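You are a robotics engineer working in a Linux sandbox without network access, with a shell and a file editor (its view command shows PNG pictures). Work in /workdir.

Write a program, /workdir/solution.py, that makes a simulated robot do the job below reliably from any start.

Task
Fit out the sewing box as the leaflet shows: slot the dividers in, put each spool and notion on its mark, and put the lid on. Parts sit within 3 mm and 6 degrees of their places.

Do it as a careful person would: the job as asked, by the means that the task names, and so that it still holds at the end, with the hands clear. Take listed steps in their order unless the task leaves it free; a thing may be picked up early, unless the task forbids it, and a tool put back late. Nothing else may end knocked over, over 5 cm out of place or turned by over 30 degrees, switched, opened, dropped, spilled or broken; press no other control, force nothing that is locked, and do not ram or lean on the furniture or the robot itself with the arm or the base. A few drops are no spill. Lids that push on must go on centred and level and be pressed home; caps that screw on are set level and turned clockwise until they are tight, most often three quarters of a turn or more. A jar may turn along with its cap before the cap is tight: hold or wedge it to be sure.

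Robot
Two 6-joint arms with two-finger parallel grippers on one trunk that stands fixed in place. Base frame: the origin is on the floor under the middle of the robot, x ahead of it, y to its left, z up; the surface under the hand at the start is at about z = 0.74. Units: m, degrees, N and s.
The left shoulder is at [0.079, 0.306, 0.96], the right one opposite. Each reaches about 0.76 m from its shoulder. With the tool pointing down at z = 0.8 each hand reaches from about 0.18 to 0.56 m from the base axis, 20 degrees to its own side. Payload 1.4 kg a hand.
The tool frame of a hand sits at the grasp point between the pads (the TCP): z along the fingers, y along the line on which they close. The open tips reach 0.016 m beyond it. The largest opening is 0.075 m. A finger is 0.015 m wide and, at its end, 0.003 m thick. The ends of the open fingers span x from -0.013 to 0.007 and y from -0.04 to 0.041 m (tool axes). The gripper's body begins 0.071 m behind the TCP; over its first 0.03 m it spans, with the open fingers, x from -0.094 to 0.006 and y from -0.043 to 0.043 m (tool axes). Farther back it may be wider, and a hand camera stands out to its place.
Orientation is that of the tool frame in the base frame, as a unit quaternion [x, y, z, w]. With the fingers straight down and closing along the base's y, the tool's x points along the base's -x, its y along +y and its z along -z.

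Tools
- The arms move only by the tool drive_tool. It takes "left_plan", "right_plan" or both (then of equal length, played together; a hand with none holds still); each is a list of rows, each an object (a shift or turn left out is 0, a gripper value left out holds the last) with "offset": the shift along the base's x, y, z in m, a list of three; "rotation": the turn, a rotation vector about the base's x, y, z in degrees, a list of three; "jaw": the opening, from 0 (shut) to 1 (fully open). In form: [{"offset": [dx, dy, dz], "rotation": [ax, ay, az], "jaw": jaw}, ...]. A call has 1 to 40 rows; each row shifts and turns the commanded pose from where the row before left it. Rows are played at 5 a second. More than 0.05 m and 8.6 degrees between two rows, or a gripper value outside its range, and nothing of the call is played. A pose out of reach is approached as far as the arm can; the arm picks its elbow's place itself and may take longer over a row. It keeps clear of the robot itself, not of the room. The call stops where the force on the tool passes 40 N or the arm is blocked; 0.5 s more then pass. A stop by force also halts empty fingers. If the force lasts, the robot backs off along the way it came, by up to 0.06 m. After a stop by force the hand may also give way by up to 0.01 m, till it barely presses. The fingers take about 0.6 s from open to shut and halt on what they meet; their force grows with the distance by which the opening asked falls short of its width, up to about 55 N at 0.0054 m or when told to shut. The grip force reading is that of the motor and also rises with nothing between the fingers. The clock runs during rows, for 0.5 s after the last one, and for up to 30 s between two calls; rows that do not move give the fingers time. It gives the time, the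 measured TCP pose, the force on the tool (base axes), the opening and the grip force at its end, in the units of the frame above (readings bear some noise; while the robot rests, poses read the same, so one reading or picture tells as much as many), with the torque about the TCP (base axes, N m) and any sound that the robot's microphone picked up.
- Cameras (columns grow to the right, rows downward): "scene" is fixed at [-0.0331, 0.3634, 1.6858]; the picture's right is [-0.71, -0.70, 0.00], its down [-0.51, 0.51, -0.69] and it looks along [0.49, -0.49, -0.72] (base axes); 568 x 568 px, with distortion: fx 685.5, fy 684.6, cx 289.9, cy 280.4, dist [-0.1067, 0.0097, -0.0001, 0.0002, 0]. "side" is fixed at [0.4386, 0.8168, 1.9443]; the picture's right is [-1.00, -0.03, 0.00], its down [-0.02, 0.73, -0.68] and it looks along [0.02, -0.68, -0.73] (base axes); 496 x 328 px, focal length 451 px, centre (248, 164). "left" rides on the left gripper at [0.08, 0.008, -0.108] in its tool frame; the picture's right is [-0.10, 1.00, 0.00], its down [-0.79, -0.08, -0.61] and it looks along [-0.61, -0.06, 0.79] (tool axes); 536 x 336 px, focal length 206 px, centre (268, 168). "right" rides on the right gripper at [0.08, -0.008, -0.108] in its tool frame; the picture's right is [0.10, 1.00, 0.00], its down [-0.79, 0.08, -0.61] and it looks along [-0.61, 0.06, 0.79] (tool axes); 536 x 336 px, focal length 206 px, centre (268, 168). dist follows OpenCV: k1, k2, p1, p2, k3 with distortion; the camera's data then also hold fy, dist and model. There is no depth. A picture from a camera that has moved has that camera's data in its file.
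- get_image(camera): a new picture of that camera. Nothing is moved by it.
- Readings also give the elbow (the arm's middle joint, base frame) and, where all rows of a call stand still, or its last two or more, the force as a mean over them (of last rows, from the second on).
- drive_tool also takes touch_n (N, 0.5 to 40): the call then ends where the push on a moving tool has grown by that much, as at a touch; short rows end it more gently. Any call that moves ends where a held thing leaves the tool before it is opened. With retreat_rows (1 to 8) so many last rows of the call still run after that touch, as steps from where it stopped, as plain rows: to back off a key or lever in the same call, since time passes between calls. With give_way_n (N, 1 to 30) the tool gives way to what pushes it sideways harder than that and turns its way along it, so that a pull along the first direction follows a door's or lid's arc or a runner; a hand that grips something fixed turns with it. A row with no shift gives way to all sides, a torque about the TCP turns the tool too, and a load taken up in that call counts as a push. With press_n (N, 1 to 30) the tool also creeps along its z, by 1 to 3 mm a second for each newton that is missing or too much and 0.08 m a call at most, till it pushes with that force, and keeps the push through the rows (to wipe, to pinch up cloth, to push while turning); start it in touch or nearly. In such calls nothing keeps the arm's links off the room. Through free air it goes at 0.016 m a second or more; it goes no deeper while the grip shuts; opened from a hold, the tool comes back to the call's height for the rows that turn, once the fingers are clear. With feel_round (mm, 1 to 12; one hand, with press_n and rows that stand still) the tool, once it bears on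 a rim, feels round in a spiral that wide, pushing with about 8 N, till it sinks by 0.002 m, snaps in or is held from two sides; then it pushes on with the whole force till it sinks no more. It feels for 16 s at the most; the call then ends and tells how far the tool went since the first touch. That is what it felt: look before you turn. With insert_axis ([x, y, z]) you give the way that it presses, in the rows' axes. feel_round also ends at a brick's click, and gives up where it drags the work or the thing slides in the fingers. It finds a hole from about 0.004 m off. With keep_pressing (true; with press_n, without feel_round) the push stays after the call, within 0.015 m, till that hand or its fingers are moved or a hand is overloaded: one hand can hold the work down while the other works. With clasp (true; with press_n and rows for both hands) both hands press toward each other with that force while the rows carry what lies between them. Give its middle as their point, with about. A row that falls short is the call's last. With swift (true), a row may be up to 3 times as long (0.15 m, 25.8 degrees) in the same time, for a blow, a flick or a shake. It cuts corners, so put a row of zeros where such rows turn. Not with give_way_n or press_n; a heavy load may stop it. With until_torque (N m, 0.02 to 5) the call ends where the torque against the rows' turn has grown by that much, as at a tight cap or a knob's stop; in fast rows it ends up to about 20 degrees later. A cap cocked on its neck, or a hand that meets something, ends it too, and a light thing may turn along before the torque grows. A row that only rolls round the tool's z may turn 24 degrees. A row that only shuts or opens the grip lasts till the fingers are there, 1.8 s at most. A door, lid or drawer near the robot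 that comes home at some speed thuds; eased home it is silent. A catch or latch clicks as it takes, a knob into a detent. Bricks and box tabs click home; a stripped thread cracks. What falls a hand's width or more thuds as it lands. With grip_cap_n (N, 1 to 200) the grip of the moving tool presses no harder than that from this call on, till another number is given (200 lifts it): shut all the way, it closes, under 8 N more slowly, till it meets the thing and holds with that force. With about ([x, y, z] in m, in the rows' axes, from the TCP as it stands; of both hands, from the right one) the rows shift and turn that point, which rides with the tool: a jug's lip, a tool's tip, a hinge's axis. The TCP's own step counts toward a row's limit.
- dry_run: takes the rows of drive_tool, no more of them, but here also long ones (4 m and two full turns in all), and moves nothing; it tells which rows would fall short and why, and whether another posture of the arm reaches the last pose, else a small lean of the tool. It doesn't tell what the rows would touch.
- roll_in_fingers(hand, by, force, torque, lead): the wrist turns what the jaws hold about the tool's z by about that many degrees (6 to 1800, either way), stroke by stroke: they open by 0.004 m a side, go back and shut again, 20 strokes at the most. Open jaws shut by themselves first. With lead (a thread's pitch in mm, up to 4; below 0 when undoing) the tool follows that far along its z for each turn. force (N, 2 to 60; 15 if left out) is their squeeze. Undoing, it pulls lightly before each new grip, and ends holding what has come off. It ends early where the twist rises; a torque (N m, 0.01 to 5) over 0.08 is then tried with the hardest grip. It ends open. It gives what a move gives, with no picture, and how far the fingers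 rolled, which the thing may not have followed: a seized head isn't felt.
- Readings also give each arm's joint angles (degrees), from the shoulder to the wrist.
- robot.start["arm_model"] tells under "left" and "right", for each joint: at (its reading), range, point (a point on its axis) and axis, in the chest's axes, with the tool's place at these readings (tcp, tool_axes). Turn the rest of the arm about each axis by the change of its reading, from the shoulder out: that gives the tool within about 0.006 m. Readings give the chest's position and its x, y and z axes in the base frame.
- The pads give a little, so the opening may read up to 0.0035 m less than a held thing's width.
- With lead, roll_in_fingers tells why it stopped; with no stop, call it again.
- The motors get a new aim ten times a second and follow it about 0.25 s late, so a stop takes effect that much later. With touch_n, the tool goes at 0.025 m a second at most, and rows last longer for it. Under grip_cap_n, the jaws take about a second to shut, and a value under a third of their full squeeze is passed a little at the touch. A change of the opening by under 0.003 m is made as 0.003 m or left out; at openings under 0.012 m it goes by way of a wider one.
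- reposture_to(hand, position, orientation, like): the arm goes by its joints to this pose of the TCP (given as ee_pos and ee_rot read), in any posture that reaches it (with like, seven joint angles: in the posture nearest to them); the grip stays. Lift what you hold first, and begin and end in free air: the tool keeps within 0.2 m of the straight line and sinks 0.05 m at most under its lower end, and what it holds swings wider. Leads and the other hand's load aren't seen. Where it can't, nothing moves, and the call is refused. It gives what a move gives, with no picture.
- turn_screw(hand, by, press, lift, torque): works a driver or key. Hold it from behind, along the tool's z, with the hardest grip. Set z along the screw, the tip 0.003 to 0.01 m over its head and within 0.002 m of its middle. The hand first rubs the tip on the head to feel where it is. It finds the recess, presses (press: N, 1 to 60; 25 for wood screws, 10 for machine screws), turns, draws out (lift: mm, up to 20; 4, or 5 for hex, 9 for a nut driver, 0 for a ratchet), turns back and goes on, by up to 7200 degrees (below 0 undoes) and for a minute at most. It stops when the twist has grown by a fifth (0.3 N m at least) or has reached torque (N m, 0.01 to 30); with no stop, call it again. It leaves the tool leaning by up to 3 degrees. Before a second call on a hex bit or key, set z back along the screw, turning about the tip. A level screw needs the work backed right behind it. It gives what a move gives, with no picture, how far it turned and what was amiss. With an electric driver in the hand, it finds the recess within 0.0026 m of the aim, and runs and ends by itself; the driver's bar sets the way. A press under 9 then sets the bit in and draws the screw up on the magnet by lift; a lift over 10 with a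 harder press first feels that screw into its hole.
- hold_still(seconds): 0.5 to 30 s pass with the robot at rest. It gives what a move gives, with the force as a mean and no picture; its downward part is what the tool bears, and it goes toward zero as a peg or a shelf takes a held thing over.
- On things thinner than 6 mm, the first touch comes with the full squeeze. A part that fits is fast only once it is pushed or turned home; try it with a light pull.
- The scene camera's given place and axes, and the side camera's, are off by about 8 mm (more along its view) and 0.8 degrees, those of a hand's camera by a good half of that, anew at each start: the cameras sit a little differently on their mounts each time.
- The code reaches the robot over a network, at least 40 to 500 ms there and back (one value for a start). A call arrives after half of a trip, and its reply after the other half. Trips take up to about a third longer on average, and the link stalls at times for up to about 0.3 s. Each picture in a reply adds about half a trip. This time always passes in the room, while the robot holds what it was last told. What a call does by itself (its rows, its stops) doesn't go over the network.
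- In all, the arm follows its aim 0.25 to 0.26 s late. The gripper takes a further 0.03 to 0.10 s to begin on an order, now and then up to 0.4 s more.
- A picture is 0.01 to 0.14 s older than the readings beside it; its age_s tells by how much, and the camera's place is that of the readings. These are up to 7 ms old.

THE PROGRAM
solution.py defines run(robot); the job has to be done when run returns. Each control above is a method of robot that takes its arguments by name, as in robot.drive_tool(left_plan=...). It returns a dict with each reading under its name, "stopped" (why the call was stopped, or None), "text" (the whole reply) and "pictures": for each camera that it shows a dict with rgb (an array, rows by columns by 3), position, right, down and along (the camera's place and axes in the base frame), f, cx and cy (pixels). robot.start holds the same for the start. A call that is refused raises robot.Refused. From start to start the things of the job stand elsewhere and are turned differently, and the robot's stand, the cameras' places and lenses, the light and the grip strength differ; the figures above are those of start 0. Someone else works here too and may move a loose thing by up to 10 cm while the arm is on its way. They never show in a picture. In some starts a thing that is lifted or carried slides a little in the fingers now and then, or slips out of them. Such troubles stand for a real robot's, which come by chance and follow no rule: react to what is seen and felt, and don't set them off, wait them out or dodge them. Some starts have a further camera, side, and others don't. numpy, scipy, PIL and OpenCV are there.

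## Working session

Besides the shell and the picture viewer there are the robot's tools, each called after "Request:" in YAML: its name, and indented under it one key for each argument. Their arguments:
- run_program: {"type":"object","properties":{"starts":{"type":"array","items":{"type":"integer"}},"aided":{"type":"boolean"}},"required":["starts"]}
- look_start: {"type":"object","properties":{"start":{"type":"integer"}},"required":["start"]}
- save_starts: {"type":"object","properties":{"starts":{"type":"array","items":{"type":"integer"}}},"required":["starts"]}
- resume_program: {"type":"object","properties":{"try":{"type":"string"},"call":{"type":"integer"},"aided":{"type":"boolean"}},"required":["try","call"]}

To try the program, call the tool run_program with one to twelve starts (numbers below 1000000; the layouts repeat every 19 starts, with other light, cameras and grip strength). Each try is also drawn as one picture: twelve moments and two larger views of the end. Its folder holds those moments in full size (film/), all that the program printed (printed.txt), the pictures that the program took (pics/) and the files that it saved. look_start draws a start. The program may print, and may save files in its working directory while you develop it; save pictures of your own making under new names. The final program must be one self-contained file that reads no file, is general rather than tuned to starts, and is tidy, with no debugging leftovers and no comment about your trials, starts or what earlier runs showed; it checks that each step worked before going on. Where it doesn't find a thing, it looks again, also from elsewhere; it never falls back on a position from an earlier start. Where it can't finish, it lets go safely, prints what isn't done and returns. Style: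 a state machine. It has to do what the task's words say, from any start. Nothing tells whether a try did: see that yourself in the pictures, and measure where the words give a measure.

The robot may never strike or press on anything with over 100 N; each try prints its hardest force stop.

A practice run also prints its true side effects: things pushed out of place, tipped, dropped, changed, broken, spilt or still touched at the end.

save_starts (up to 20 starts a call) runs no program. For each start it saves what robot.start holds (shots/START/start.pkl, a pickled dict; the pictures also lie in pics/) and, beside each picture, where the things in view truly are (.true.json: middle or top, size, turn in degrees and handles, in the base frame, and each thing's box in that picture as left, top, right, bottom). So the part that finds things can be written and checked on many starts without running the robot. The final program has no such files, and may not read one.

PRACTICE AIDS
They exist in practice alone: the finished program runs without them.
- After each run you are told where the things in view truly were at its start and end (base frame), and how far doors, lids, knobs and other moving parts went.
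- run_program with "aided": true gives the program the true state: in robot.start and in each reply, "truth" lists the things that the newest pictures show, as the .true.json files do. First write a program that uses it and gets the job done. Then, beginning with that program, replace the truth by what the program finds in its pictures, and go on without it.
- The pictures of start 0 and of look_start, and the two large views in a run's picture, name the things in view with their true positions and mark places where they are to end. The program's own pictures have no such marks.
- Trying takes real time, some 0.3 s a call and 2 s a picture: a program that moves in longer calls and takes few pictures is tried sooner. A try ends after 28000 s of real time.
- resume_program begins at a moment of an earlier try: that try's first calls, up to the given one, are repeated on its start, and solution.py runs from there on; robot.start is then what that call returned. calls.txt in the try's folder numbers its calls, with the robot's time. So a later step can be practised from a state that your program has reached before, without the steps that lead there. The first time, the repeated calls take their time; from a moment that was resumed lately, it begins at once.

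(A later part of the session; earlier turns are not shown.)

```bash
cd /workdir; ls; wc -l src/*.py; cat build.sh
```

```text
ak.py
b_gain.py
b_hand.py
b_match.py
b_show.py
b_view.py
bench.py
bench_make.py
brief.py
build.sh
bundle.py
dev.py
dims.py
ds.py
ex_lib.py
f_all.py
f_body.py
f_dims.py
f_ff.py
f_fing.py
f_fric.py
f_fric2.py
f_fric3.py
f_fric4.py
f_fric5.py
f_intr.py
f_intr2.py
f_k1.py
f_k2.py
f_k3.py
f_k4.py
f_kin.py
f_pal.py
f_pal2.py
f_small.py
geo.py
lib.py
mont.py
old
pics
rerun.py
rp.py
runs
shots
show.py
solution.py
src
start0
sub.py
t1.py
t_cal.py
t_find.py
t_floor.py
t_leaf.py
t_leaf2.py
t_leaf3.py
t_leaf4.py
t_plan.py
t_q.py
t_zoom.py
tools.py
v
vis0.py
x_box.py
x_dith.py
x_survey.py
   161 src/s0_geom.py
   126 src/s1_solid.py
    51 src/s1a_paint.py
    93 src/s2_shapes.py
   186 src/s3_model.py
   247 src/s4_vision.py
   135 src/s5_robot.py
   230 src/s6_scene.py
   362 src/s7_plan.py
   461 src/s8_job.py
  2052 total
#!/bin/bash
# build.sh [extra python line]  -> lib.py and solution.py (with the dev wrapper)
cd /workdir
cat src/s0_geom.py src/s1a_paint.py src/s1_solid.py src/s[2-8]_*.py dev.py > lib.py
cp lib.py solution.py; [ -n "$1" ] && echo "$1" >> solution.py; true
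```

```bash
cd /workdir; cat src/s7_plan.py
```

```text
# ---------------------------------------------------------------- planning

# A way to hold a thing: the tool's pose in its frame, the width between the pads, a cost.
Grip = namedtuple('Grip', 'pose width cost')
# A thing's place in the box, how far above it the thing begins to enter, how
# exactly (x, y) it must then be lined up, and the grip force it can take.
Seat = namedtuple('Seat', 'pose mouth tolerance force')
# One move of a thing: `goals` are poses with costs, in the box's frame for a final move.
Move = namedtuple('Move', 'thing arm grip opening goals final')


def grips_at(place, heading, width, tilts, depths=(6,), cost=0.0):
    """Grips round a point of a thing, which lies `depths` beyond the TCP."""
    return [Grip(tool_pose(place, heading * DEG, tilt * DEG) @ frame((0, 0, -depth)), width,
                 cost + (min(abs(tilt - 8), abs(abs(tilt) - 90)) / 45) ** 2 + (depth - 6) / 12)
            for tilt in tilts for depth in depths]


def spins(count):
    return [frame(turn=turn) for turn in turns(count)]


class Planner:
    """Chooses which hand moves a thing, with which grip, and where to."""

    def __init__(self, scene):
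        self.scene, self.arms = scene, scene.rig.arms
        self.stations = []
        self.failures = []
        long, first, second = scene.dividers
        self.seats = {
            long: Seat(flat(0, 0, FLOOR), 27.5, (1.0, 0.6), 200),
            first: Seat(flat(-CROSS_X, 0, FLOOR, np.pi / 2), 27.5, (1.0, 0.6), 200),
            second: Seat(flat(CROSS_X, 0, FLOOR, np.pi / 2), 27.5, (1.0, 0.6), 200),
            **{thing: Seat(flat(PEG_X[colour], ROW_Y, FLOOR), 30, (0.8, 0.8), 25)
               for colour, thing in scene.spools.items()},
            scene.needles: Seat(flat(NEEDLES_X, ROW_Y, FLOOR), 19.5, (0.8, 0.8), 20),
            scene.thimble: Seat(flat(THIMBLE_X, ROW_Y, FLOOR), 20, (1.0, 1.0), 15),
            scene.tin: Seat(flat(71.3, -33.5, FLOOR), 28, (2.0, 2.0), 20),
            scene.tape: Seat(flat(0, -33.5, FLOOR), 28, (2.0, 2.0), 20),
            scene.cushion: Seat(flat(-71.3, -33.5, FLOOR), 28, (2.0, 2.0), 15),
            scene.lid: Seat(flat(0, 0, SHOULDER), LIP - SHOULDER, (0.7, 0.7), 200)}
        # Height and diameter at which the round things are held.
        self.waists = {**dict.fromkeys(scene.spools.values(), (37, 28.8)),
                       scene.needles: (38, 16.4), scene.thimble: (14.5, 16), scene.tin: (35, 39),
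                       scene.tape: (14, 37.4), scene.cushion: (23, 46)}

    # -- grips and poses

    def grips(self, thing):
        """The ways to hold a thing that stands, up to its symmetry."""
        scene, tilts = self.scene, (8, 18, 28, 36, 44)
        if thing is scene.box:
            walls = [((109 * s, y, 23), 90 * t, abs(y) / 60 + 0.3)
                     for s in (-1, 1) for t in (-1, 1) for y in (-40, -28, 28, 40)]
            walls += [((x, 69 * s, 23), 90 + 90 * t, abs(x) / 60)
                      for s in (-1, 1) for t in (-1, 1) for x in (-65, 0, 65)]
            return [grip for place, heading, cost in walls
                    for grip in grips_at(place, heading, 8, tilts, cost=cost)]
        if thing is scene.lid:
            return [grip for heading in range(0, 180, 15)
                    for grip in grips_at((0, 0, 50), heading, 23.4, (0, *tilts, 51, 57))]
        if thing in scene.dividers:
            return [grip for x in (-55, -42, -34, -26, -15, 0, 26, 34) if abs(x) < thing.solid.high[0] - 15
                    for grip in grips_at((x, 0, 24), 0, 4, tilts, cost=(x / 60) ** 2)]
        height, width = self.waists[thing]
        return grips_at((0, 0, height), 0, width, (0, 10, 20, 30, 40), (6, 10))

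    def righting_grips(self, thing):
        """Slanted grips, with which a round thing can be taken lying and put down standing."""
        height, width = self.waists[thing]
        return grips_at((0, 0, height), 0, width, (-40, -50, -45), (6, 10, 13))

    def symmetries(self, thing):
        return spins(24 if thing in self.scene.small else 1 if thing is self.scene.box else 2)

    def reversible(self, thing):
        return thing is self.scene.tape or thing in self.scene.spools.values()

    def sources(self, thing):
        """The poses that the thing may be taken to have, in its own frame."""
        if thing not in self.scene.small:
            return self.symmetries(thing)
        ends = [np.eye(4)] + [frame((0, 0, thing.solid.high[2]), about(0, np.pi))] * self.reversible(thing)
        level = [end @ flat(0, 0, 0, np.arctan2(*(thing.pose() @ end)[2, 1::-1])) for end in ends]
        return [pose @ spin for pose in level for spin in spins(24)]

    def lean(self, thing):
        lean = lean_of(thing.pose())
        return min(lean, np.pi - lean) if self.reversible(thing) else lean

    # -- what is in the way

    def clearance(self, arm, tool, width, obstacles, most=6.0):
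        """The least gap between the hand and anything near it."""
        for k, (solid, pose) in enumerate(arm.gripper(tool, width)):
            spare = 0 if k < 2 else 3
            points = carry(pose, solid.points)
            gap = min(most + spare, (points[:, 2] - self.scene.ground(points)).min() + (2.5 if k < 2 else 0))
            for other, place in obstacles:
                gap = gap_between(solid, pose, other, place, gap) if gap > spare else gap
            most = gap - spare
        return most

    def obstacles(self, without=()):
        return [(TRUNK, np.eye(4))] + [(thing.solid, thing.pose()) for thing in self.scene.known()[1:]
                                      if thing not in without]

    def mistrust(self, arm, tool):
        """A cost for tool poses like those at which something has gone wrong."""
        return sum(arm is other and np.linalg.norm(tool[:3, 3] - pose[:3, 3]) < 20
                   and np.trace(tool[:3, :3].T @ pose[:3, :3]) > 2.95 for other, pose in self.failures)

    def best_pose(self, arm, options, grip, load, widths, obstacles, limit=np.inf):
        """The cheapest of (pose of the thing, cost): its cost, number and the jaws' width."""
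        ranked = []
        for number, (pose, cost) in enumerate(options):
            tool = pose @ grip
            if tool[2, 2] < -0.6 and cost < limit:
                cost += arm.strain(tool) / 2 + self.mistrust(arm, tool)
                if cost < limit:
                    ranked.append((cost + arm.strain(lifted(tool, load)) / 2, number, tool))
        best = (limit, None, None)
        for cost, number, tool in sorted(ranked, key=lambda entry: entry[0]):
            for width in widths:
                if cost < best[0]:
                    gap = self.clearance(arm, tool, width, obstacles)
                    total = cost + 3 * (1 - gap / 6) ** 2 if gap > 0.7 else np.inf
                    best = (total, number, width) if total < best[0] else best
        return best

    def in_base(self, goals, final):
        base = self.scene.box.pose() if final else np.eye(4)
        return [(base @ pose, cost) for pose, cost in goals]

    def transfer(self, thing, grips, goals, final=False, ignore=()):
        """The cost of the best Move of a thing to one of some goals, and the Move or None."""
        sources = self.sources(thing)
        starts = [(thing.pose() @ pose, 0.0) for pose in sources]
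        around, ahead = self.obstacles(ignore), self.obstacles((thing, *ignore))
        limit, best = np.inf, None
        for grip, arm in itertools.product(sorted(grips, key=lambda grip: grip.cost), self.arms):
            load = carry(inverse(grip.pose), thing.solid.points[::3])
            widths = [min(grip.width + extra, FULL_OPEN) for extra in (16, 9)]
            first, source, opening = self.best_pose(arm, starts, grip.pose, load, widths, around,
                                                    limit - grip.cost)
            if source is not None:
                second, goal, _ = self.best_pose(arm, self.in_base(goals, final), grip.pose, load,
                                                 [grip.width + 5], ahead, limit - grip.cost - first)
                if goal is not None:
                    limit = grip.cost + first + second
                    best = Move(thing, arm, grip._replace(pose=sources[source] @ grip.pose), opening,
                                [(pose @ inverse(sources[source]), cost) for pose, cost in goals], final)
        LOG('   plan', thing.name, 'final' if final else 'spot', '%.2f' % limit, best and (best.arm.name, best.opening, best.grip.pose[:3, 3], round(np.arccos(-best.grip.pose[2, 2]) / DEG)))  # DEV
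        return limit, best

    def goal_for(self, move):
        """The goal that suits the way the thing now sits in the hand, or None."""
        thing, grip = move.thing, inverse(move.thing.local)
        load = carry(thing.local, thing.solid.points[::3])
        _, number, _ = self.best_pose(move.arm, self.in_base(move.goals, move.final), grip, load,
                                      [move.grip.width + 3], self.obstacles([thing]))
        return None if number is None else move.goals[number][0]

    # -- free places

    def is_level(self, solid, pose, margin=10):
        points = carry(pose, solid.points[::3])
        points = np.vstack([points + (x, y, 0) for x in (-margin, margin) for y in (-margin, margin)])
        return np.ptp(self.scene.ground(points, False)) < 2 and points[:, 0].min() > 185

    def room(self, thing, pose, most=50.0):
        """The gap between a thing at a pose and the others, the box's stations included."""
        box = self.scene.box
        for other in self.scene.known()[1:]:
            if other is not thing:
                solid = BOX_SPACE if other is box else other.solid
                most = gap_between(thing.solid, pose, solid, other.pose(), most)
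        for station in self.stations:
            most = gap_between(thing.solid, pose, BOX_SPACE, station, most)
        return most

    def spots(self, thing, orientations, handy=320, count=6):
        """Free resting poses at a handy distance from a shoulder, with costs.

        `orientations` gives the ones that are wanted at a place.
        """
        goals, taken = [], []
        places = np.mgrid[225:530:20, -560:370:20].reshape(2, -1).T
        reach = np.min([np.linalg.norm(places - arm.shoulder[:2], axis=1) for arm in self.arms], 0)
        costs = (np.linalg.norm(places - thing.centre()[:2], axis=1) / 400
                 + np.maximum(abs(reach - handy) - 50, 0) / 80)
        for least, extra in ((40, 0), (22, 1)):
            for place, cost in sorted(zip(places, costs), key=lambda entry: entry[1]):
                if len(taken) == count or cost > 2.5:
                    break
                if all(np.linalg.norm(place - other) > 55 for other in taken):
                    poses = [self.scene.rested(thing.solid, place, turn) for turn in orientations(place)]
                    free = [pose for pose in poses
                            if self.is_level(thing.solid, pose) and self.room(thing, pose) > least]
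                    taken += [place] * bool(free)
                    goals += [(pose, cost + extra) for pose in free]
        return goals

    def standing_spots(self, thing):
        if thing not in self.scene.small:
            # Pale wood shows best on the green board.
            return [(pose, cost + 0.7 * (thing in self.scene.dividers and pose[2, 3] < TABLE + 4))
                    for pose, cost in self.spots(thing, lambda place: turns(12), 350, 9)]
        return [(pose @ spin, cost) for pose, cost in self.spots(thing, lambda place: turns(1))
                for spin in spins(12)]

    def lying_spots(self, thing):
        """Poses lying with the top toward a shoulder, from which the thing can be stood up."""
        def orientations(place):
            x, y = min((arm.shoulder[:2] - place for arm in self.arms), key=np.linalg.norm)
            return [about(2, np.arctan2(y, x) + yaw * DEG) @ about(1, np.pi / 2) @ about(2, np.pi)
                    for yaw in (-25, 0, 25)]

        grip, goals = self.righting_grips(thing)[-1], []
        for pose, cost in self.spots(thing, orientations, 410, 10):
            cost = min(self.best_pose(arm, [(pose, cost)], grip.pose, None, [grip.width + 16],
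                                      self.obstacles([thing]))[0] for arm in self.arms)
            goals += [(pose @ spin, cost) for spin in spins(2) if cost < np.inf]
        return goals

    def spare_spots(self, thing):
        lying = self.lying_spots(thing) if thing in self.scene.small else []
        return self.standing_spots(thing) + [(pose, cost + 2) for pose, cost in lying]

    # -- routes

    def routes(self, thing, final):
        """Kinds of moves for a thing: (extra cost, grips, function that gives the goals, final)."""
        if thing in self.scene.small and self.lean(thing) > 45 * DEG:
            middle, length = thing.solid.middle, thing.solid.high[2]
            across = grips_at(middle, 0, self.waists[thing][1], (90, -90, 70, -70, 135, -135),
                              (6, 10, 12))
            endwise = [Grip(frame(middle, about(1, np.pi / 2) @ about(2, turn))
                            @ frame((0, 0, -depth)), length, 0.6 + depth / 20)
                       for turn in (-np.pi / 2, np.pi / 2) for depth in (6, 11)]
            return [(0, self.righting_grips(thing), self.standing_spots, False),
                    (2.5, across + endwise, self.lying_spots, False)]
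        return ([(0, self.grips(thing), self.seat_goals, True)] * final
                + [(2.5, self.grips(thing), self.standing_spots, False)])

    def seat_goals(self, thing):
        return [(self.seats[thing].pose @ spin, 0.0) for spin in self.symmetries(thing)]

    def step_for(self, thing, final, ignore=()):
        """The next move that brings a thing toward its seat, or just out of the way."""
        limit, best = np.inf, None
        for extra, grips, goals, into_box in self.routes(thing, final):
            if limit > extra + 0.5:
                cost, move = self.transfer(thing, grips, goals(thing), into_box, ignore)
                if cost + extra < limit:
                    limit, best = cost + extra, move
        return best

    def in_station(self, pose):
        return [thing for thing in (*self.scene.small, self.scene.lid, *self.scene.dividers)
                if thing.local is not None and thing.holder is None
                and gap_between(BOX_SPACE, pose, thing.solid, thing.pose()) < 18]

    def best_station(self, candidates):
        """The level one of (pose, cost) that has the least to clear away, in a list."""
        ranked = [(cost + len(self.in_station(pose)), k) for k, (pose, cost) in enumerate(candidates)
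                  if self.is_level(BOX_SPACE, pose, 9)]
        return [candidates[k][0] for _, k in sorted(ranked)[:1]]

    def work_station(self):
        """Where the box can stand within reach of both hands."""
        return self.best_station([(flat(x, y, TABLE, np.pi / 2), abs(x - 330) / 60 + (y / 50) ** 2)
                                  for x in range(280, 350, 5) for y in range(-60, 61, 15)])

    def halfway_station(self):
        """Where the box can be put down nearer, to be taken with another grip."""
        pose, rack = self.scene.box.pose(), self.scene.rack
        poses = [(shifted(pose, (-x, y, 0)), abs(x - 90) / 25 + abs(y) / 40)
                 for x in range(30, 131, 10) for y in (-40, -20, 0, 20, 40)]
        return self.best_station([(pose, cost) for pose, cost in poses if rack.local is None
                                  or gap_between(BOX_SPACE, pose, FULL_RACK, rack.pose()) > 12])

    def box_is_handy(self):
        pose = self.scene.box.pose()
        return (270 < pose[0, 3] < 375 and abs(pose[1, 3]) < 100 and lean_of(pose) < 1.5 * DEG
                and abs(pose[0, 0]) < 0.6)

    def box_move(self, ignore=()):
        """The box's move to the work station or, if that is awkward, to a nearer place."""
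        box, limit, best = self.scene.box, np.inf, None
        for extra, station in zip((0, 1), self.stations):
            goals = [(pose, abs(yaw_of(inverse(pose) @ box.pose())) / 3)
                     for pose in (station @ spin for spin in spins(2))]
            cost, move = self.transfer(box, self.grips(box), goals, ignore=ignore)
            if cost + extra < limit:
                limit, best = cost + extra, move
            if limit < 2.5:
                break
        return limit, best

    def move_for(self, thing):
        """The next move for a thing: its own, or that of something in its way."""
        scene = self.scene
        self.stations = self.work_station() if thing is scene.box else []
        if thing is scene.box:
            blocking = [other for station in self.stations for other in self.in_station(station)]
            if self.box_move(blocking)[0] > 2.5:
                self.stations += self.halfway_station()
            for station in self.stations:
                for other in self.in_station(station):
                    if move := self.step_for(other, False):
                        return move

        def plan(ignore=()):
            return self.box_move(ignore)[1] if thing is scene.box else self.step_for(thing, True, ignore)

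        if move := plan():
            return move
        loose = sorted((other for other in scene.small if other is not thing
                        and other.local is not None and other.holder is None),
                       key=lambda other: np.linalg.norm(other.centre() - thing.centre()))
        for others in [[other] for other in loose[:4]] + [loose[:3]]:
            if plan(others):
                for other in others:
                    if move := self.step_for(other, False):
                        return move
        return None

    def pressing_pose(self, arm, lid):
        """The pose in which the shut fingers stand upright on the lid's knob."""
        top = carry(lid.pose(), LID.high[2] * UP) + 16 * UP
        poses = [(tool_pose(top, heading * DEG), 0.0) for heading in range(-90, 91, 15)]
        _, number, _ = self.best_pose(arm, poses, np.eye(4), None, [0], self.obstacles([lid]))
        return None if number is None else poses[number][0]

    def viewpoint(self, arm, goal, worker, tool):
        """A pose from which an idle hand's camera sees a long thing at its goal from the side."""
        target, ranked = goal[:3, 3] + 20 * UP, []
        for x, y, heading, tilt in itertools.product(range(250, 500, 40), range(80, 281, 40),
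                                                     range(-160, 161, 20), (15, 30)):
            pose = lifted(tool_pose((x, target[1] + y * arm.side, TABLE), heading * DEG, tilt * DEG))
            camera = pose @ arm.mount
            right, down, ahead = carry(inverse(camera), target)
            if ahead > 0 and abs(right) < 0.7 * ahead and -0.55 < down / ahead < 0.05:
                sight = camera[:3, 3] - target
                endwise = max(abs(unit(sight[:2]) @ goal[:2, 0]) - 0.6, 0)
                ranked.append((np.linalg.norm(sight) / 200 + 4 * endwise + unit(sight)[2]
                               + down / ahead + arm.strain(pose), pose))
        now = worker.gripper(worker.pose(), 40)
        then = worker.gripper(tool, 40) + now
        if worker.held is not None:
            now.append((worker.held.solid, worker.held.pose()))
        for cost, pose in sorted(ranked, key=lambda entry: entry[0]):
            if cost < np.inf and self.clearance(arm, pose, FULL_OPEN, then, 55) >= 55 \
                    and self.clearance(arm, pose, FULL_OPEN, [(TRUNK, np.eye(4))], 20) >= 20:
                way = Rig.route(arm, pose, ROW_SHIFT) or []
                if way and all(self.clearance(arm, step, FULL_OPEN, now, 35) >= 35 for step in way[::2]):
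                    return pose
        return None
```

```bash
cd /workdir; cat src/s8_job.py
```

```text
# --------------------------------------------------------------------- job

# Pairs of poses (x, y, z, heading, tilt), left and right, that overlook the workplace.
SURVEY = [((300, 60, 950, 0, 8), (300, -380, 950, 0, 8)),
          ((450, 80, 930, 0, 25), (380, -330, 900, 50, 15)),
          ((380, 150, 900, 50, 15), (460, -450, 930, -15, 25)),
          ((440, 290, 930, 0, 25), (460, -150, 930, 0, 25)),
          ((360, 300, 900, -55, 15), (380, -200, 900, -55, 15)),
          ((300, 320, 950, 0, 8), (300, -130, 950, 0, 8))]
SECOND_LOOK = [((270, 230, 930, 0, -12), (270, -470, 930, -20, -12)),
               ((290, 0, 930, -35, -10), (400, -500, 920, -45, 15)),
               ((400, 300, 920, 40, 10), (270, -230, 930, 0, -12)),
               ((480, 150, 910, -45, 25), (480, -330, 910, 0, 25))]
MOST_MOVES = 9
MOST_TRIES = 6
PRESS_FORCE = 25


class State(enum.Enum):
    (SURVEY, CHOOSE, SEARCH, APPROACH, GRASP, CARRY, SET_DOWN, LINE_UP, INSERT, EASE_IN, LOWER,
     RELEASE, CHECK, DROPPED, REVIEW, PRESS, FINISH, DONE) = range(18)


class Job:
    """The state machine: each state is a method that returns the next state."""

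    def __init__(self, robot):
        belief = Belief()
        self.rig = Rig(robot, belief)
        self.scene = Scene(self.rig, belief)
        self.planner = Planner(self.scene)
        self.todo = list(self.planner.seats)
        self.given_up = []
        self.attempts, self.searches = Counter(), Counter()
        self.move = self.goal = self.origin = self.held_width = None
        self.wanted, self.watchers = [], []
        self.tries = 0
        self.reviewed = False

    def run(self):
        state = State.SURVEY
        while state is not State.DONE:
            LOG.state(self, state)  # DEV
            state = getattr(self, state.name.lower())()

    # -- helpers

    def overlook(self, poses, widths):
        """Take both hands to a pair of poses and take their pictures."""
        goals = {arm: tool_pose(pose[:3], pose[3] * DEG, pose[4] * DEG)
                 for arm, pose in zip(self.rig.arms, poses)}
        self.rig.travel(goals, dict.fromkeys(goals, widths))
        return [self.rig.picture(arm) for arm in self.rig.arms]

    def has_load(self):
        return self.move.arm.width > self.held_width - min(3.0, self.held_width / 2)

    def goal_pose(self):
        return self.scene.box.pose() @ self.goal if self.move.final else self.goal

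    def load_at(self, height, step=np.eye(4)):
        """The tool's pose with the held thing at a height above its goal, and a step aside."""
        return raised(self.goal_pose() @ step, height) @ inverse(self.move.thing.local)

    def steer_load(self, height, speed=12.0):
        return self.rig.steer(self.move.arm, self.load_at(height), speed)

    def offsets(self, thing, goal):
        """How far the corners or the middle of a thing's foot are from their places at a goal."""
        if thing in self.scene.small:
            foot = carry(inverse(goal), np.r_[carry(goal, thing.solid.middle)[:2],
                                              carry(goal, thing.solid.points)[:, 2].min()])[None]
        else:
            foot = np.array([(-1, -1, 0), (-1, 1, 0), (1, -1, 0), (1, 1, 0)]) * thing.solid.high
        return (carry(thing.pose(), foot) - carry(goal, foot)) @ about(2, yaw_of(goal))

    def load_offsets(self):
        return self.offsets(self.move.thing, self.goal_pose())

    def is_centred(self, tolerance):
        return (abs(self.load_offsets()[:, :2]) < tolerance).all()

    def centre_load(self, height, tolerance):
        """Steer the held thing over its goal until the joint readings agree."""
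        for _ in range(4):
            if not self.steer_load(height) or self.is_centred(tolerance):
                break
        LOG('   centred', self.load_offsets()[[0, -1]].ravel())  # DEV

    def watch(self, touched=False):
        """Look at the held thing and the box; gives the next state if either is lost or has moved."""
        thing, arm = self.move[:2]
        box, before = self.scene.box, self.scene.box.pose()
        if not self.has_load():
            return State.DROPPED
        twist = 0.03 if thing in self.scene.dividers else 0.2
        thing.loosen((0.7, 0.03, 1.2) if touched else (0.3, 0.03, 0.5), (twist, 2 if touched else 0.7, twist))
        if not self.move.final:
            self.scene.look(self.watchers, [thing])
            return None
        if touched:
            box.loosen((1, 1, 0), (0, 0, 0.5))
        self.scene.look(self.watchers, (thing, box))
        if box.local is not None and np.linalg.norm(box.pose()[:3, 3] - before[:3, 3]) < 15:
            LOG('   seen', self.load_offsets()[[0, -1]].ravel(), arm.force)  # DEV
            return None
        self.rig.steer(arm, raised(arm.pose(), 70), 25)
        if box.local is None:
            self.scene.relocate(box, [self.rig.picture(watcher) for watcher in self.watchers])
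        return State.CARRY

    def call_watcher(self, tool):
        """Bring the other hand's camera to look on from the side."""
        arm, other = self.move.arm, self.rig.other(self.move.arm)
        pose = self.planner.viewpoint(other, self.goal_pose(), arm, tool)
        self.watchers = [arm]
        if pose is not None and self.rig.travel({other: pose}, {other: FULL_OPEN}):
            self.watchers.append(other)
        LOG('   watcher', pose is not None and (pose @ other.mount)[:3, 3] - self.goal_pose()[:3, 3])  # DEV

    def back_off(self, tool):
        """Give up a grasp and remember that it failed."""
        arm = self.move.arm
        self.planner.failures.append((arm, tool))
        self.rig.steer(arm, lifted(arm.pose()), 25)
        return State.CHOOSE

    def try_again(self):
        """Lift the held thing off its seat; after many tries it is put aside instead."""
        thing, arm = self.move[:2]
        self.tries += 1
        self.rig.relax(arm)
        self.steer_load(self.planner.seats[thing].mouth + 6)
        self.scene.box.loosen((1, 1, 0), (0, 0, 0.5))
        if self.tries < MOST_TRIES:
            return State.LINE_UP
        self.planner.failures.append((arm, self.load_at(0)))
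        self.move = self.move._replace(goals=[])
        return State.CARRY

    def is_seated(self, thing, slack=0.0):
        """Whether a thing is seen to be at its place in the box."""
        if thing not in self.scene.known() or self.scene.box.local is None:
            return False
        pose = inverse(self.scene.box.pose() @ self.planner.seats[thing].pose) @ thing.pose()
        shift = carry(pose, thing.solid.middle) - thing.solid.middle
        lean = lean_of(pose)
        if self.planner.reversible(thing):
            lean = min(lean, np.pi - lean)
        LOG('   misfit', thing.name, shift, '%.1f deg' % (lean / DEG), '%.1f' % (wrap(2 * yaw_of(pose)) / 2 / DEG))  # DEV
        if thing in self.scene.small:
            return np.linalg.norm(shift) < 1.8 + slack and lean < (4 + 2 * slack) * DEG
        highest = shift[2] + abs(pose[2, :2]) @ thing.solid.high[:2]
        return (np.linalg.norm(shift) < 2.2 + slack / 2 and highest < 1.8 + slack and lean < 5 * DEG
                and abs(pose[0, 1]) < 3 * DEG)

    # -- states

    def survey(self):
        """Calibrate the arms on the board and find all things."""
        views = []
        for number, poses in enumerate(SURVEY):
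            views += self.overlook(poses, 0 if number % 2 else FULL_OPEN)
        if self.scene.find_board(views) < 0.35:
            print('The project board was not found.')
            return State.FINISH
        self.scene.find_all(views)
        return State.CHOOSE

    def choose(self):
        """Decide on the next move."""
        scene, planner = self.scene, self.planner
        needed = [scene.box, *self.todo]
        needed += [scene.rack] * any(thing.holder is scene.rack for thing in needed)
        missing = [thing for thing in needed if thing.local is None]
        self.wanted = [thing for thing in missing if self.searches[thing] < 3]
        if self.wanted:
            return State.SEARCH
        if scene.box in missing or scene.box in self.given_up:
            return State.FINISH
        self.given_up += [thing for thing in self.todo if thing not in scene.known()]
        self.todo = [thing for thing in self.todo if thing not in self.given_up]
        if not self.todo or self.todo == [scene.lid] and self.given_up:
            return State.FINISH
        thing = self.todo[0] if planner.box_is_handy() else scene.box
        if thing is scene.lid and not self.reviewed:
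            return State.REVIEW
        self.attempts[thing] += 1
        allowed = MOST_MOVES * (3 if thing is scene.box else 1)
        self.move = planner.move_for(thing) if self.attempts[thing] <= allowed else None
        if self.move is None:
            self.given_up.append(thing)
            return State.CHOOSE
        return State.APPROACH

    def search(self):
        """Look over the whole workplace for the things that are lost."""
        scene, views = self.scene, []
        self.searches.update(self.wanted)
        for arm in self.rig.arms:
            self.rig.go_home(arm)
        for tour in (SURVEY, SECOND_LOOK):
            for poses in tour:
                views += self.overlook(poses, FULL_OPEN)
            fit(scene.belief, views, scene.known(), scene.known() + scene.fingers, (6, 4, 2))
            for thing in self.wanted:
                if thing.local is None:
                    scene.relocate(thing, views)
            if all(thing.local is not None for thing in self.wanted):
                break
        return State.CHOOSE

    def approach(self):
        """Bring the open hand round the thing, looking on the way down."""
        thing, arm, grip, opening = self.move[:4]
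        planned = thing.pose()
        self.rig.go_home(self.rig.other(arm))
        if not self.rig.travel({arm: raised(planned @ grip.pose, 55)}, {arm: opening}):
            return self.back_off(planned @ grip.pose)
        for height in (22, 0, None):
            thing.loosen((1, 1, 0), (0, 0, 1))
            self.scene.look([arm], [thing])
            if thing not in self.scene.known() or abs(thing.pose() - planned)[:3, :3].max() > 0.25 \
                    or np.linalg.norm(thing.pose()[:3, 3] - planned[:3, 3]) > 12:
                self.rig.steer(arm, lifted(arm.pose()), 25)
                return State.CHOOSE
            if height is not None and not self.rig.steer(arm, raised(thing.pose() @ grip.pose, height)):
                return self.back_off(planned @ grip.pose)
        return State.GRASP

    def grasp(self):
        """Close the hand, lift the thing and see how it sits."""
        thing, arm, grip, opening = self.move[:4]
        self.origin, self.tries = thing.pose(), 0
        tool = self.origin @ grip.pose
        for _ in range(3):
            if np.linalg.norm(tool[:3, 3] - arm.pose()[:3, 3]) > 1.3:
                self.rig.steer(arm, tool)
        LOG('   grasp miss', tool[:3, 3] - arm.pose()[:3, 3])  # DEV
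        seat = self.planner.seats.get(thing)
        self.rig.jaws(arm, 0, seat.force if seat else 200)
        self.held_width = arm.width
        LOG('   width', arm.width, grip.width, self.rig.reply[arm.name + '_grip_force'])  # DEV
        if not max(grip.width - 6, 1.5) < arm.width < grip.width + 3:
            self.rig.jaws(arm, opening)
            thing.loosen((5, 5, 0.5), (2, 2, 10))
            if self.held_width < 1.5:
                thing.local = thing.holder = None
            return self.back_off(tool)
        # The pads centre what they hold, and turn a divider flat to them.
        off = inverse(arm.pose()) @ thing.pose() @ grip.pose
        if thing in self.scene.dividers:
            off, doubt = frame(off[:3, 3], about(1, rotvec(off[:3, :3])[1])), (0.5, 2, 0.5)
        else:
            doubt = (1.5, 2, 2)
        local = shifted(off, (0, -off[1, 3], 0)) @ inverse(grip.pose)
        thing.put(arm.pose() @ local, (2, 0.3, 2), doubt, arm)
        arm.held, self.watchers = thing, [arm]
        self.rig.steer(arm, raised(arm.pose(), 30), 8)
        if self.has_load():
            self.rig.steer(arm, lifted(arm.pose(), carry(local, thing.solid.points)), 20)
        if not self.has_load():
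            return State.DROPPED
        self.scene.look([arm], [thing])
        return State.CARRY

    def carry(self):
        """Take the thing to above its goal, or to a free spot if that cannot be reached."""
        thing, arm = self.move[:2]
        scene, planner, other = self.scene, self.planner, self.rig.other(arm)
        self.rig.go_home(other)
        self.watchers = [arm]
        self.goal = planner.goal_for(self.move) if scene.box.local is not None else None
        if self.goal is None:
            self.move = self.move._replace(goals=planner.spare_spots(thing), final=False)
            self.goal = planner.goal_for(self.move)
        if self.goal is None or self.tries > MOST_TRIES + 3:
            self.move, self.goal = self.move._replace(final=False), self.origin
        height = 25 + (planner.seats[thing].mouth if self.move.final else 20)
        arrived = self.rig.travel({arm: self.load_at(height)}, speed=25)
        if not self.has_load():
            return State.DROPPED
        if not arrived and self.goal is not self.origin:
            planner.failures.append((arm, self.load_at(0)))
            self.tries += 1
            return State.CARRY
        thing.loosen((1.5, 0.2, 1.5), (0.3, 2, 0.3))
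        if self.move.final and thing not in scene.small:
            self.call_watcher(self.load_at(0))
        return State.LINE_UP if self.move.final else State.SET_DOWN

    def set_down(self):
        """Lower the thing onto a free spot."""
        for height in (10, -2):
            if trouble := self.watch():
                return trouble
            self.steer_load(height, 8)
        if self.load_offsets()[:, 2].max() > 1:
            self.steer_load(-3)
        return State.RELEASE

    def line_up(self):
        """Bring the thing exactly over its seat."""
        seat = self.planner.seats[self.move.thing]
        for step in range(5):
            if trouble := self.watch():
                return trouble
            if self.is_centred(np.array(seat.tolerance) * (1.2 + step / 4)) \
                    and self.load_offsets()[:, 2].max() < seat.mouth + 9:
                break
            self.centre_load(seat.mouth + 5, seat.tolerance)
        return State.INSERT

    def insert(self):
        """Let the thing down into the mouth of its seat, circling a little to find the way."""
        thing, arm = self.move[:2]
        seat = self.planner.seats[thing]
        if thing in self.scene.small:
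            sway = np.array([0.7, 0.7, 0]) * min(self.tries, 3)
        else:
            sway = np.array([1.5 if thing is self.scene.lid else 0.6, 1.5, 1 / thing.solid.high[0]])
            sway *= 1 + min(self.tries, 3) / 3
        shares = np.linspace(0, 1, 36 if sway.any() else 6)[1:, None]
        swings = sway * np.sin(np.pi * shares) ** 0.5 * np.sin(2 * np.pi * shares * (3, 4, 2.5))
        self.rig.glide(arm, [self.load_at(seat.mouth + 2 - 12 * share, flat(x, y, 0, yaw))
                             for (share,), (x, y, yaw) in zip(shares, swings)])
        if trouble := self.watch(True):
            return trouble
        heights = self.load_offsets()[:, 2]
        if heights.max() < seat.mouth - (6.5 if thing in self.scene.dividers else 3):
            return State.LOWER
        if thing in self.scene.dividers and np.ptp(heights) > 1.5:
            return State.EASE_IN
        return self.try_again()

    def ease_in(self):
        """One end of a divider is in its slot: press toward that end and sweep the other one in."""
        thing, arm = self.move[:2]
        mouth, half = self.planner.seats[thing].mouth, thing.solid.high[0]
        offsets = self.load_offsets()
        side = 1 if offsets[-1, 2] < offsets[0, 2] else -1
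        shares = np.linspace(0, 1, 37)[1:]
        ends = np.c_[3 * np.sin(np.pi * shares) ** 0.5 * np.sin(6 * np.pi * shares),
                     np.interp(shares, (0.12, 1), (9, -2))]
        self.rig.glide(arm, [self.load_at(mouth - 8, frame(
            (2 * side, y / 2, z / 2), about(2, -side * y / 2 / half) @ about(1, side * z / 2 / half)))
            for y, z in ends])
        if trouble := self.watch(True):
            return trouble
        return State.LOWER if self.load_offsets()[:, 2].max() < mouth - 5 else self.try_again()

    def lower(self):
        """Take the thing all the way down, without forcing it."""
        thing, arm = self.move[:2]
        if thing is not self.scene.lid:
            self.steer_load(9, 6)
            if self.load_offsets()[:, 2].max() > 14:
                return self.try_again()
        for depth in (2, 4, 6, 9):
            if thing in self.scene.small and not (depth > 2 and self.is_centred(1.2)):
                self.centre_load(3, 0.6)
            self.steer_load(-depth, 6)
            if trouble := self.watch(True):
                return trouble
            offsets = self.load_offsets()
            height = offsets[:, 2].mean()
            if height > 6 or abs(offsets[:, :2]).max() > 5:
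                break
            if height < (3 if depth > 2 or arm.force[2] > 2 else 1.3) and self.is_centred(1 + depth / 5):
                return State.RELEASE
        return State.RELEASE if thing is self.scene.lid and height < 6 else self.try_again()

    def release(self):
        """Let go and draw the hand back."""
        thing, arm, grip = self.move[:3]
        self.rig.relax(arm)
        pose = thing.pose()
        self.rig.jaws(arm, grip.width + (6 if self.move.final else 14))
        arm.held = None
        if not self.move.final:
            self.scene.settle(thing, self.scene.rested(thing.solid, thing.centre(), self.goal[:3, :3]))
        elif thing is self.scene.lid:
            thing.put(pose, 1, 1, self.scene.box)
        else:
            middle = carry(pose, thing.solid.middle) - carry(self.goal_pose(), thing.solid.middle)
            thing.put(shifted(self.goal_pose(), middle * (1, 1, 0)), (1, 1, 0.5), (1.5, 1.5, 1), self.scene.box)
        self.rig.steer(arm, raised(arm.pose(), 20), 5)
        self.rig.steer(arm, raised(arm.pose(), 30))
        self.rig.jaws(arm, FULL_OPEN)
        return State.PRESS if self.move.final and thing is self.scene.lid else State.CHECK

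    def press(self):
        """Press the lid home with the shut fingers on its knob."""
        lid, arm = self.move[:2]
        self.scene.look(self.watchers, [lid])
        tool = None if lid.local is None else self.planner.pressing_pose(arm, lid)
        if tool is None or self.offsets(lid, self.goal_pose())[:, 2].max() > LIP - SHOULDER - 2:
            return State.CHECK
        self.rig.go_home(self.rig.other(arm))
        if self.rig.travel({arm: raised(tool, 15)}, {arm: 0}):
            for _ in range(2):
                self.rig.steer(arm, raised(tool, 3), 6)
            self.rig.play({arm: []}, rest=20, press_n=PRESS_FORCE)
            LOG('   pressed', arm.pose()[:3, 3] - tool[:3, 3], arm.force, self.rig.reply['text'][-200:])  # DEV
            arm.aim = arm.pose_read(self.rig.reply)
            self.rig.steer(arm, raised(tool, 40))
        self.rig.jaws(arm, FULL_OPEN)
        self.call_watcher(arm.pose())
        lid.loosen((0.5, 0.5, 2), (1, 1, 0.5))
        return State.CHECK

    def check(self):
        """See where the thing has come to rest."""
        thing, box = self.move.thing, self.scene.box
        if box.local is not None:
            box.loosen((0.5, 0.5, 0), (0, 0, 0.3))
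        self.scene.look(self.watchers, (thing, box) if self.move.final else (thing,))
        if self.move.final and self.is_seated(thing, 0.2 * min(self.attempts[thing] - 1, 3)):
            self.todo.remove(thing)
            if thing.holder is None:
                thing.put(thing.pose(), 0.5, 0.5, box)
        return State.CHOOSE

    def review(self):
        """Look over everything in the box once more before the lid goes on."""
        scene, arm = self.scene, self.rig.right
        parts = [thing for thing in self.planner.seats if thing is not scene.lid]
        self.rig.go_home(self.rig.left)
        for thing in parts:
            if thing.local is not None:
                thing.loosen((0.7, 0.7, 0.2), 0.5)
        for heading in (0, 70):
            if scene.box.local is not None and self.rig.travel(
                    {arm: tool_pose(scene.box.pose()[:3, 3] + 95 * UP, heading * DEG)}, {arm: FULL_OPEN}):
                scene.look([arm], [scene.box, *parts])
        self.todo = [thing for thing in parts if not self.is_seated(thing, 0.8)] + [scene.lid]
        self.reviewed = len(self.todo) == 1
        return State.CHOOSE

    def dropped(self):
        """The thing has left the hand: see where it went."""
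        thing, arm = self.move[:2]
        print(f'The {thing.name} slipped out of the fingers.')
        arm.held = thing.holder = thing.local = None
        self.rig.relax(arm)
        self.rig.jaws(arm, FULL_OPEN)
        self.rig.steer(arm, lifted(arm.pose()), 25)
        self.scene.relocate(thing, self.scene.look(self.watchers))
        return State.CHOOSE

    def finish(self):
        """Leave the hands empty and clear, and tell what is not done."""
        for arm in self.rig.arms:
            self.rig.go_home(arm)
        undone = [thing.name for thing in self.planner.seats if thing in self.todo + self.given_up]
        print('Not done: ' + ', '.join(undone) if undone else 'The sewing box is fitted out and closed.')
        return State.DONE


def run(robot):
    Job(robot).run()
```

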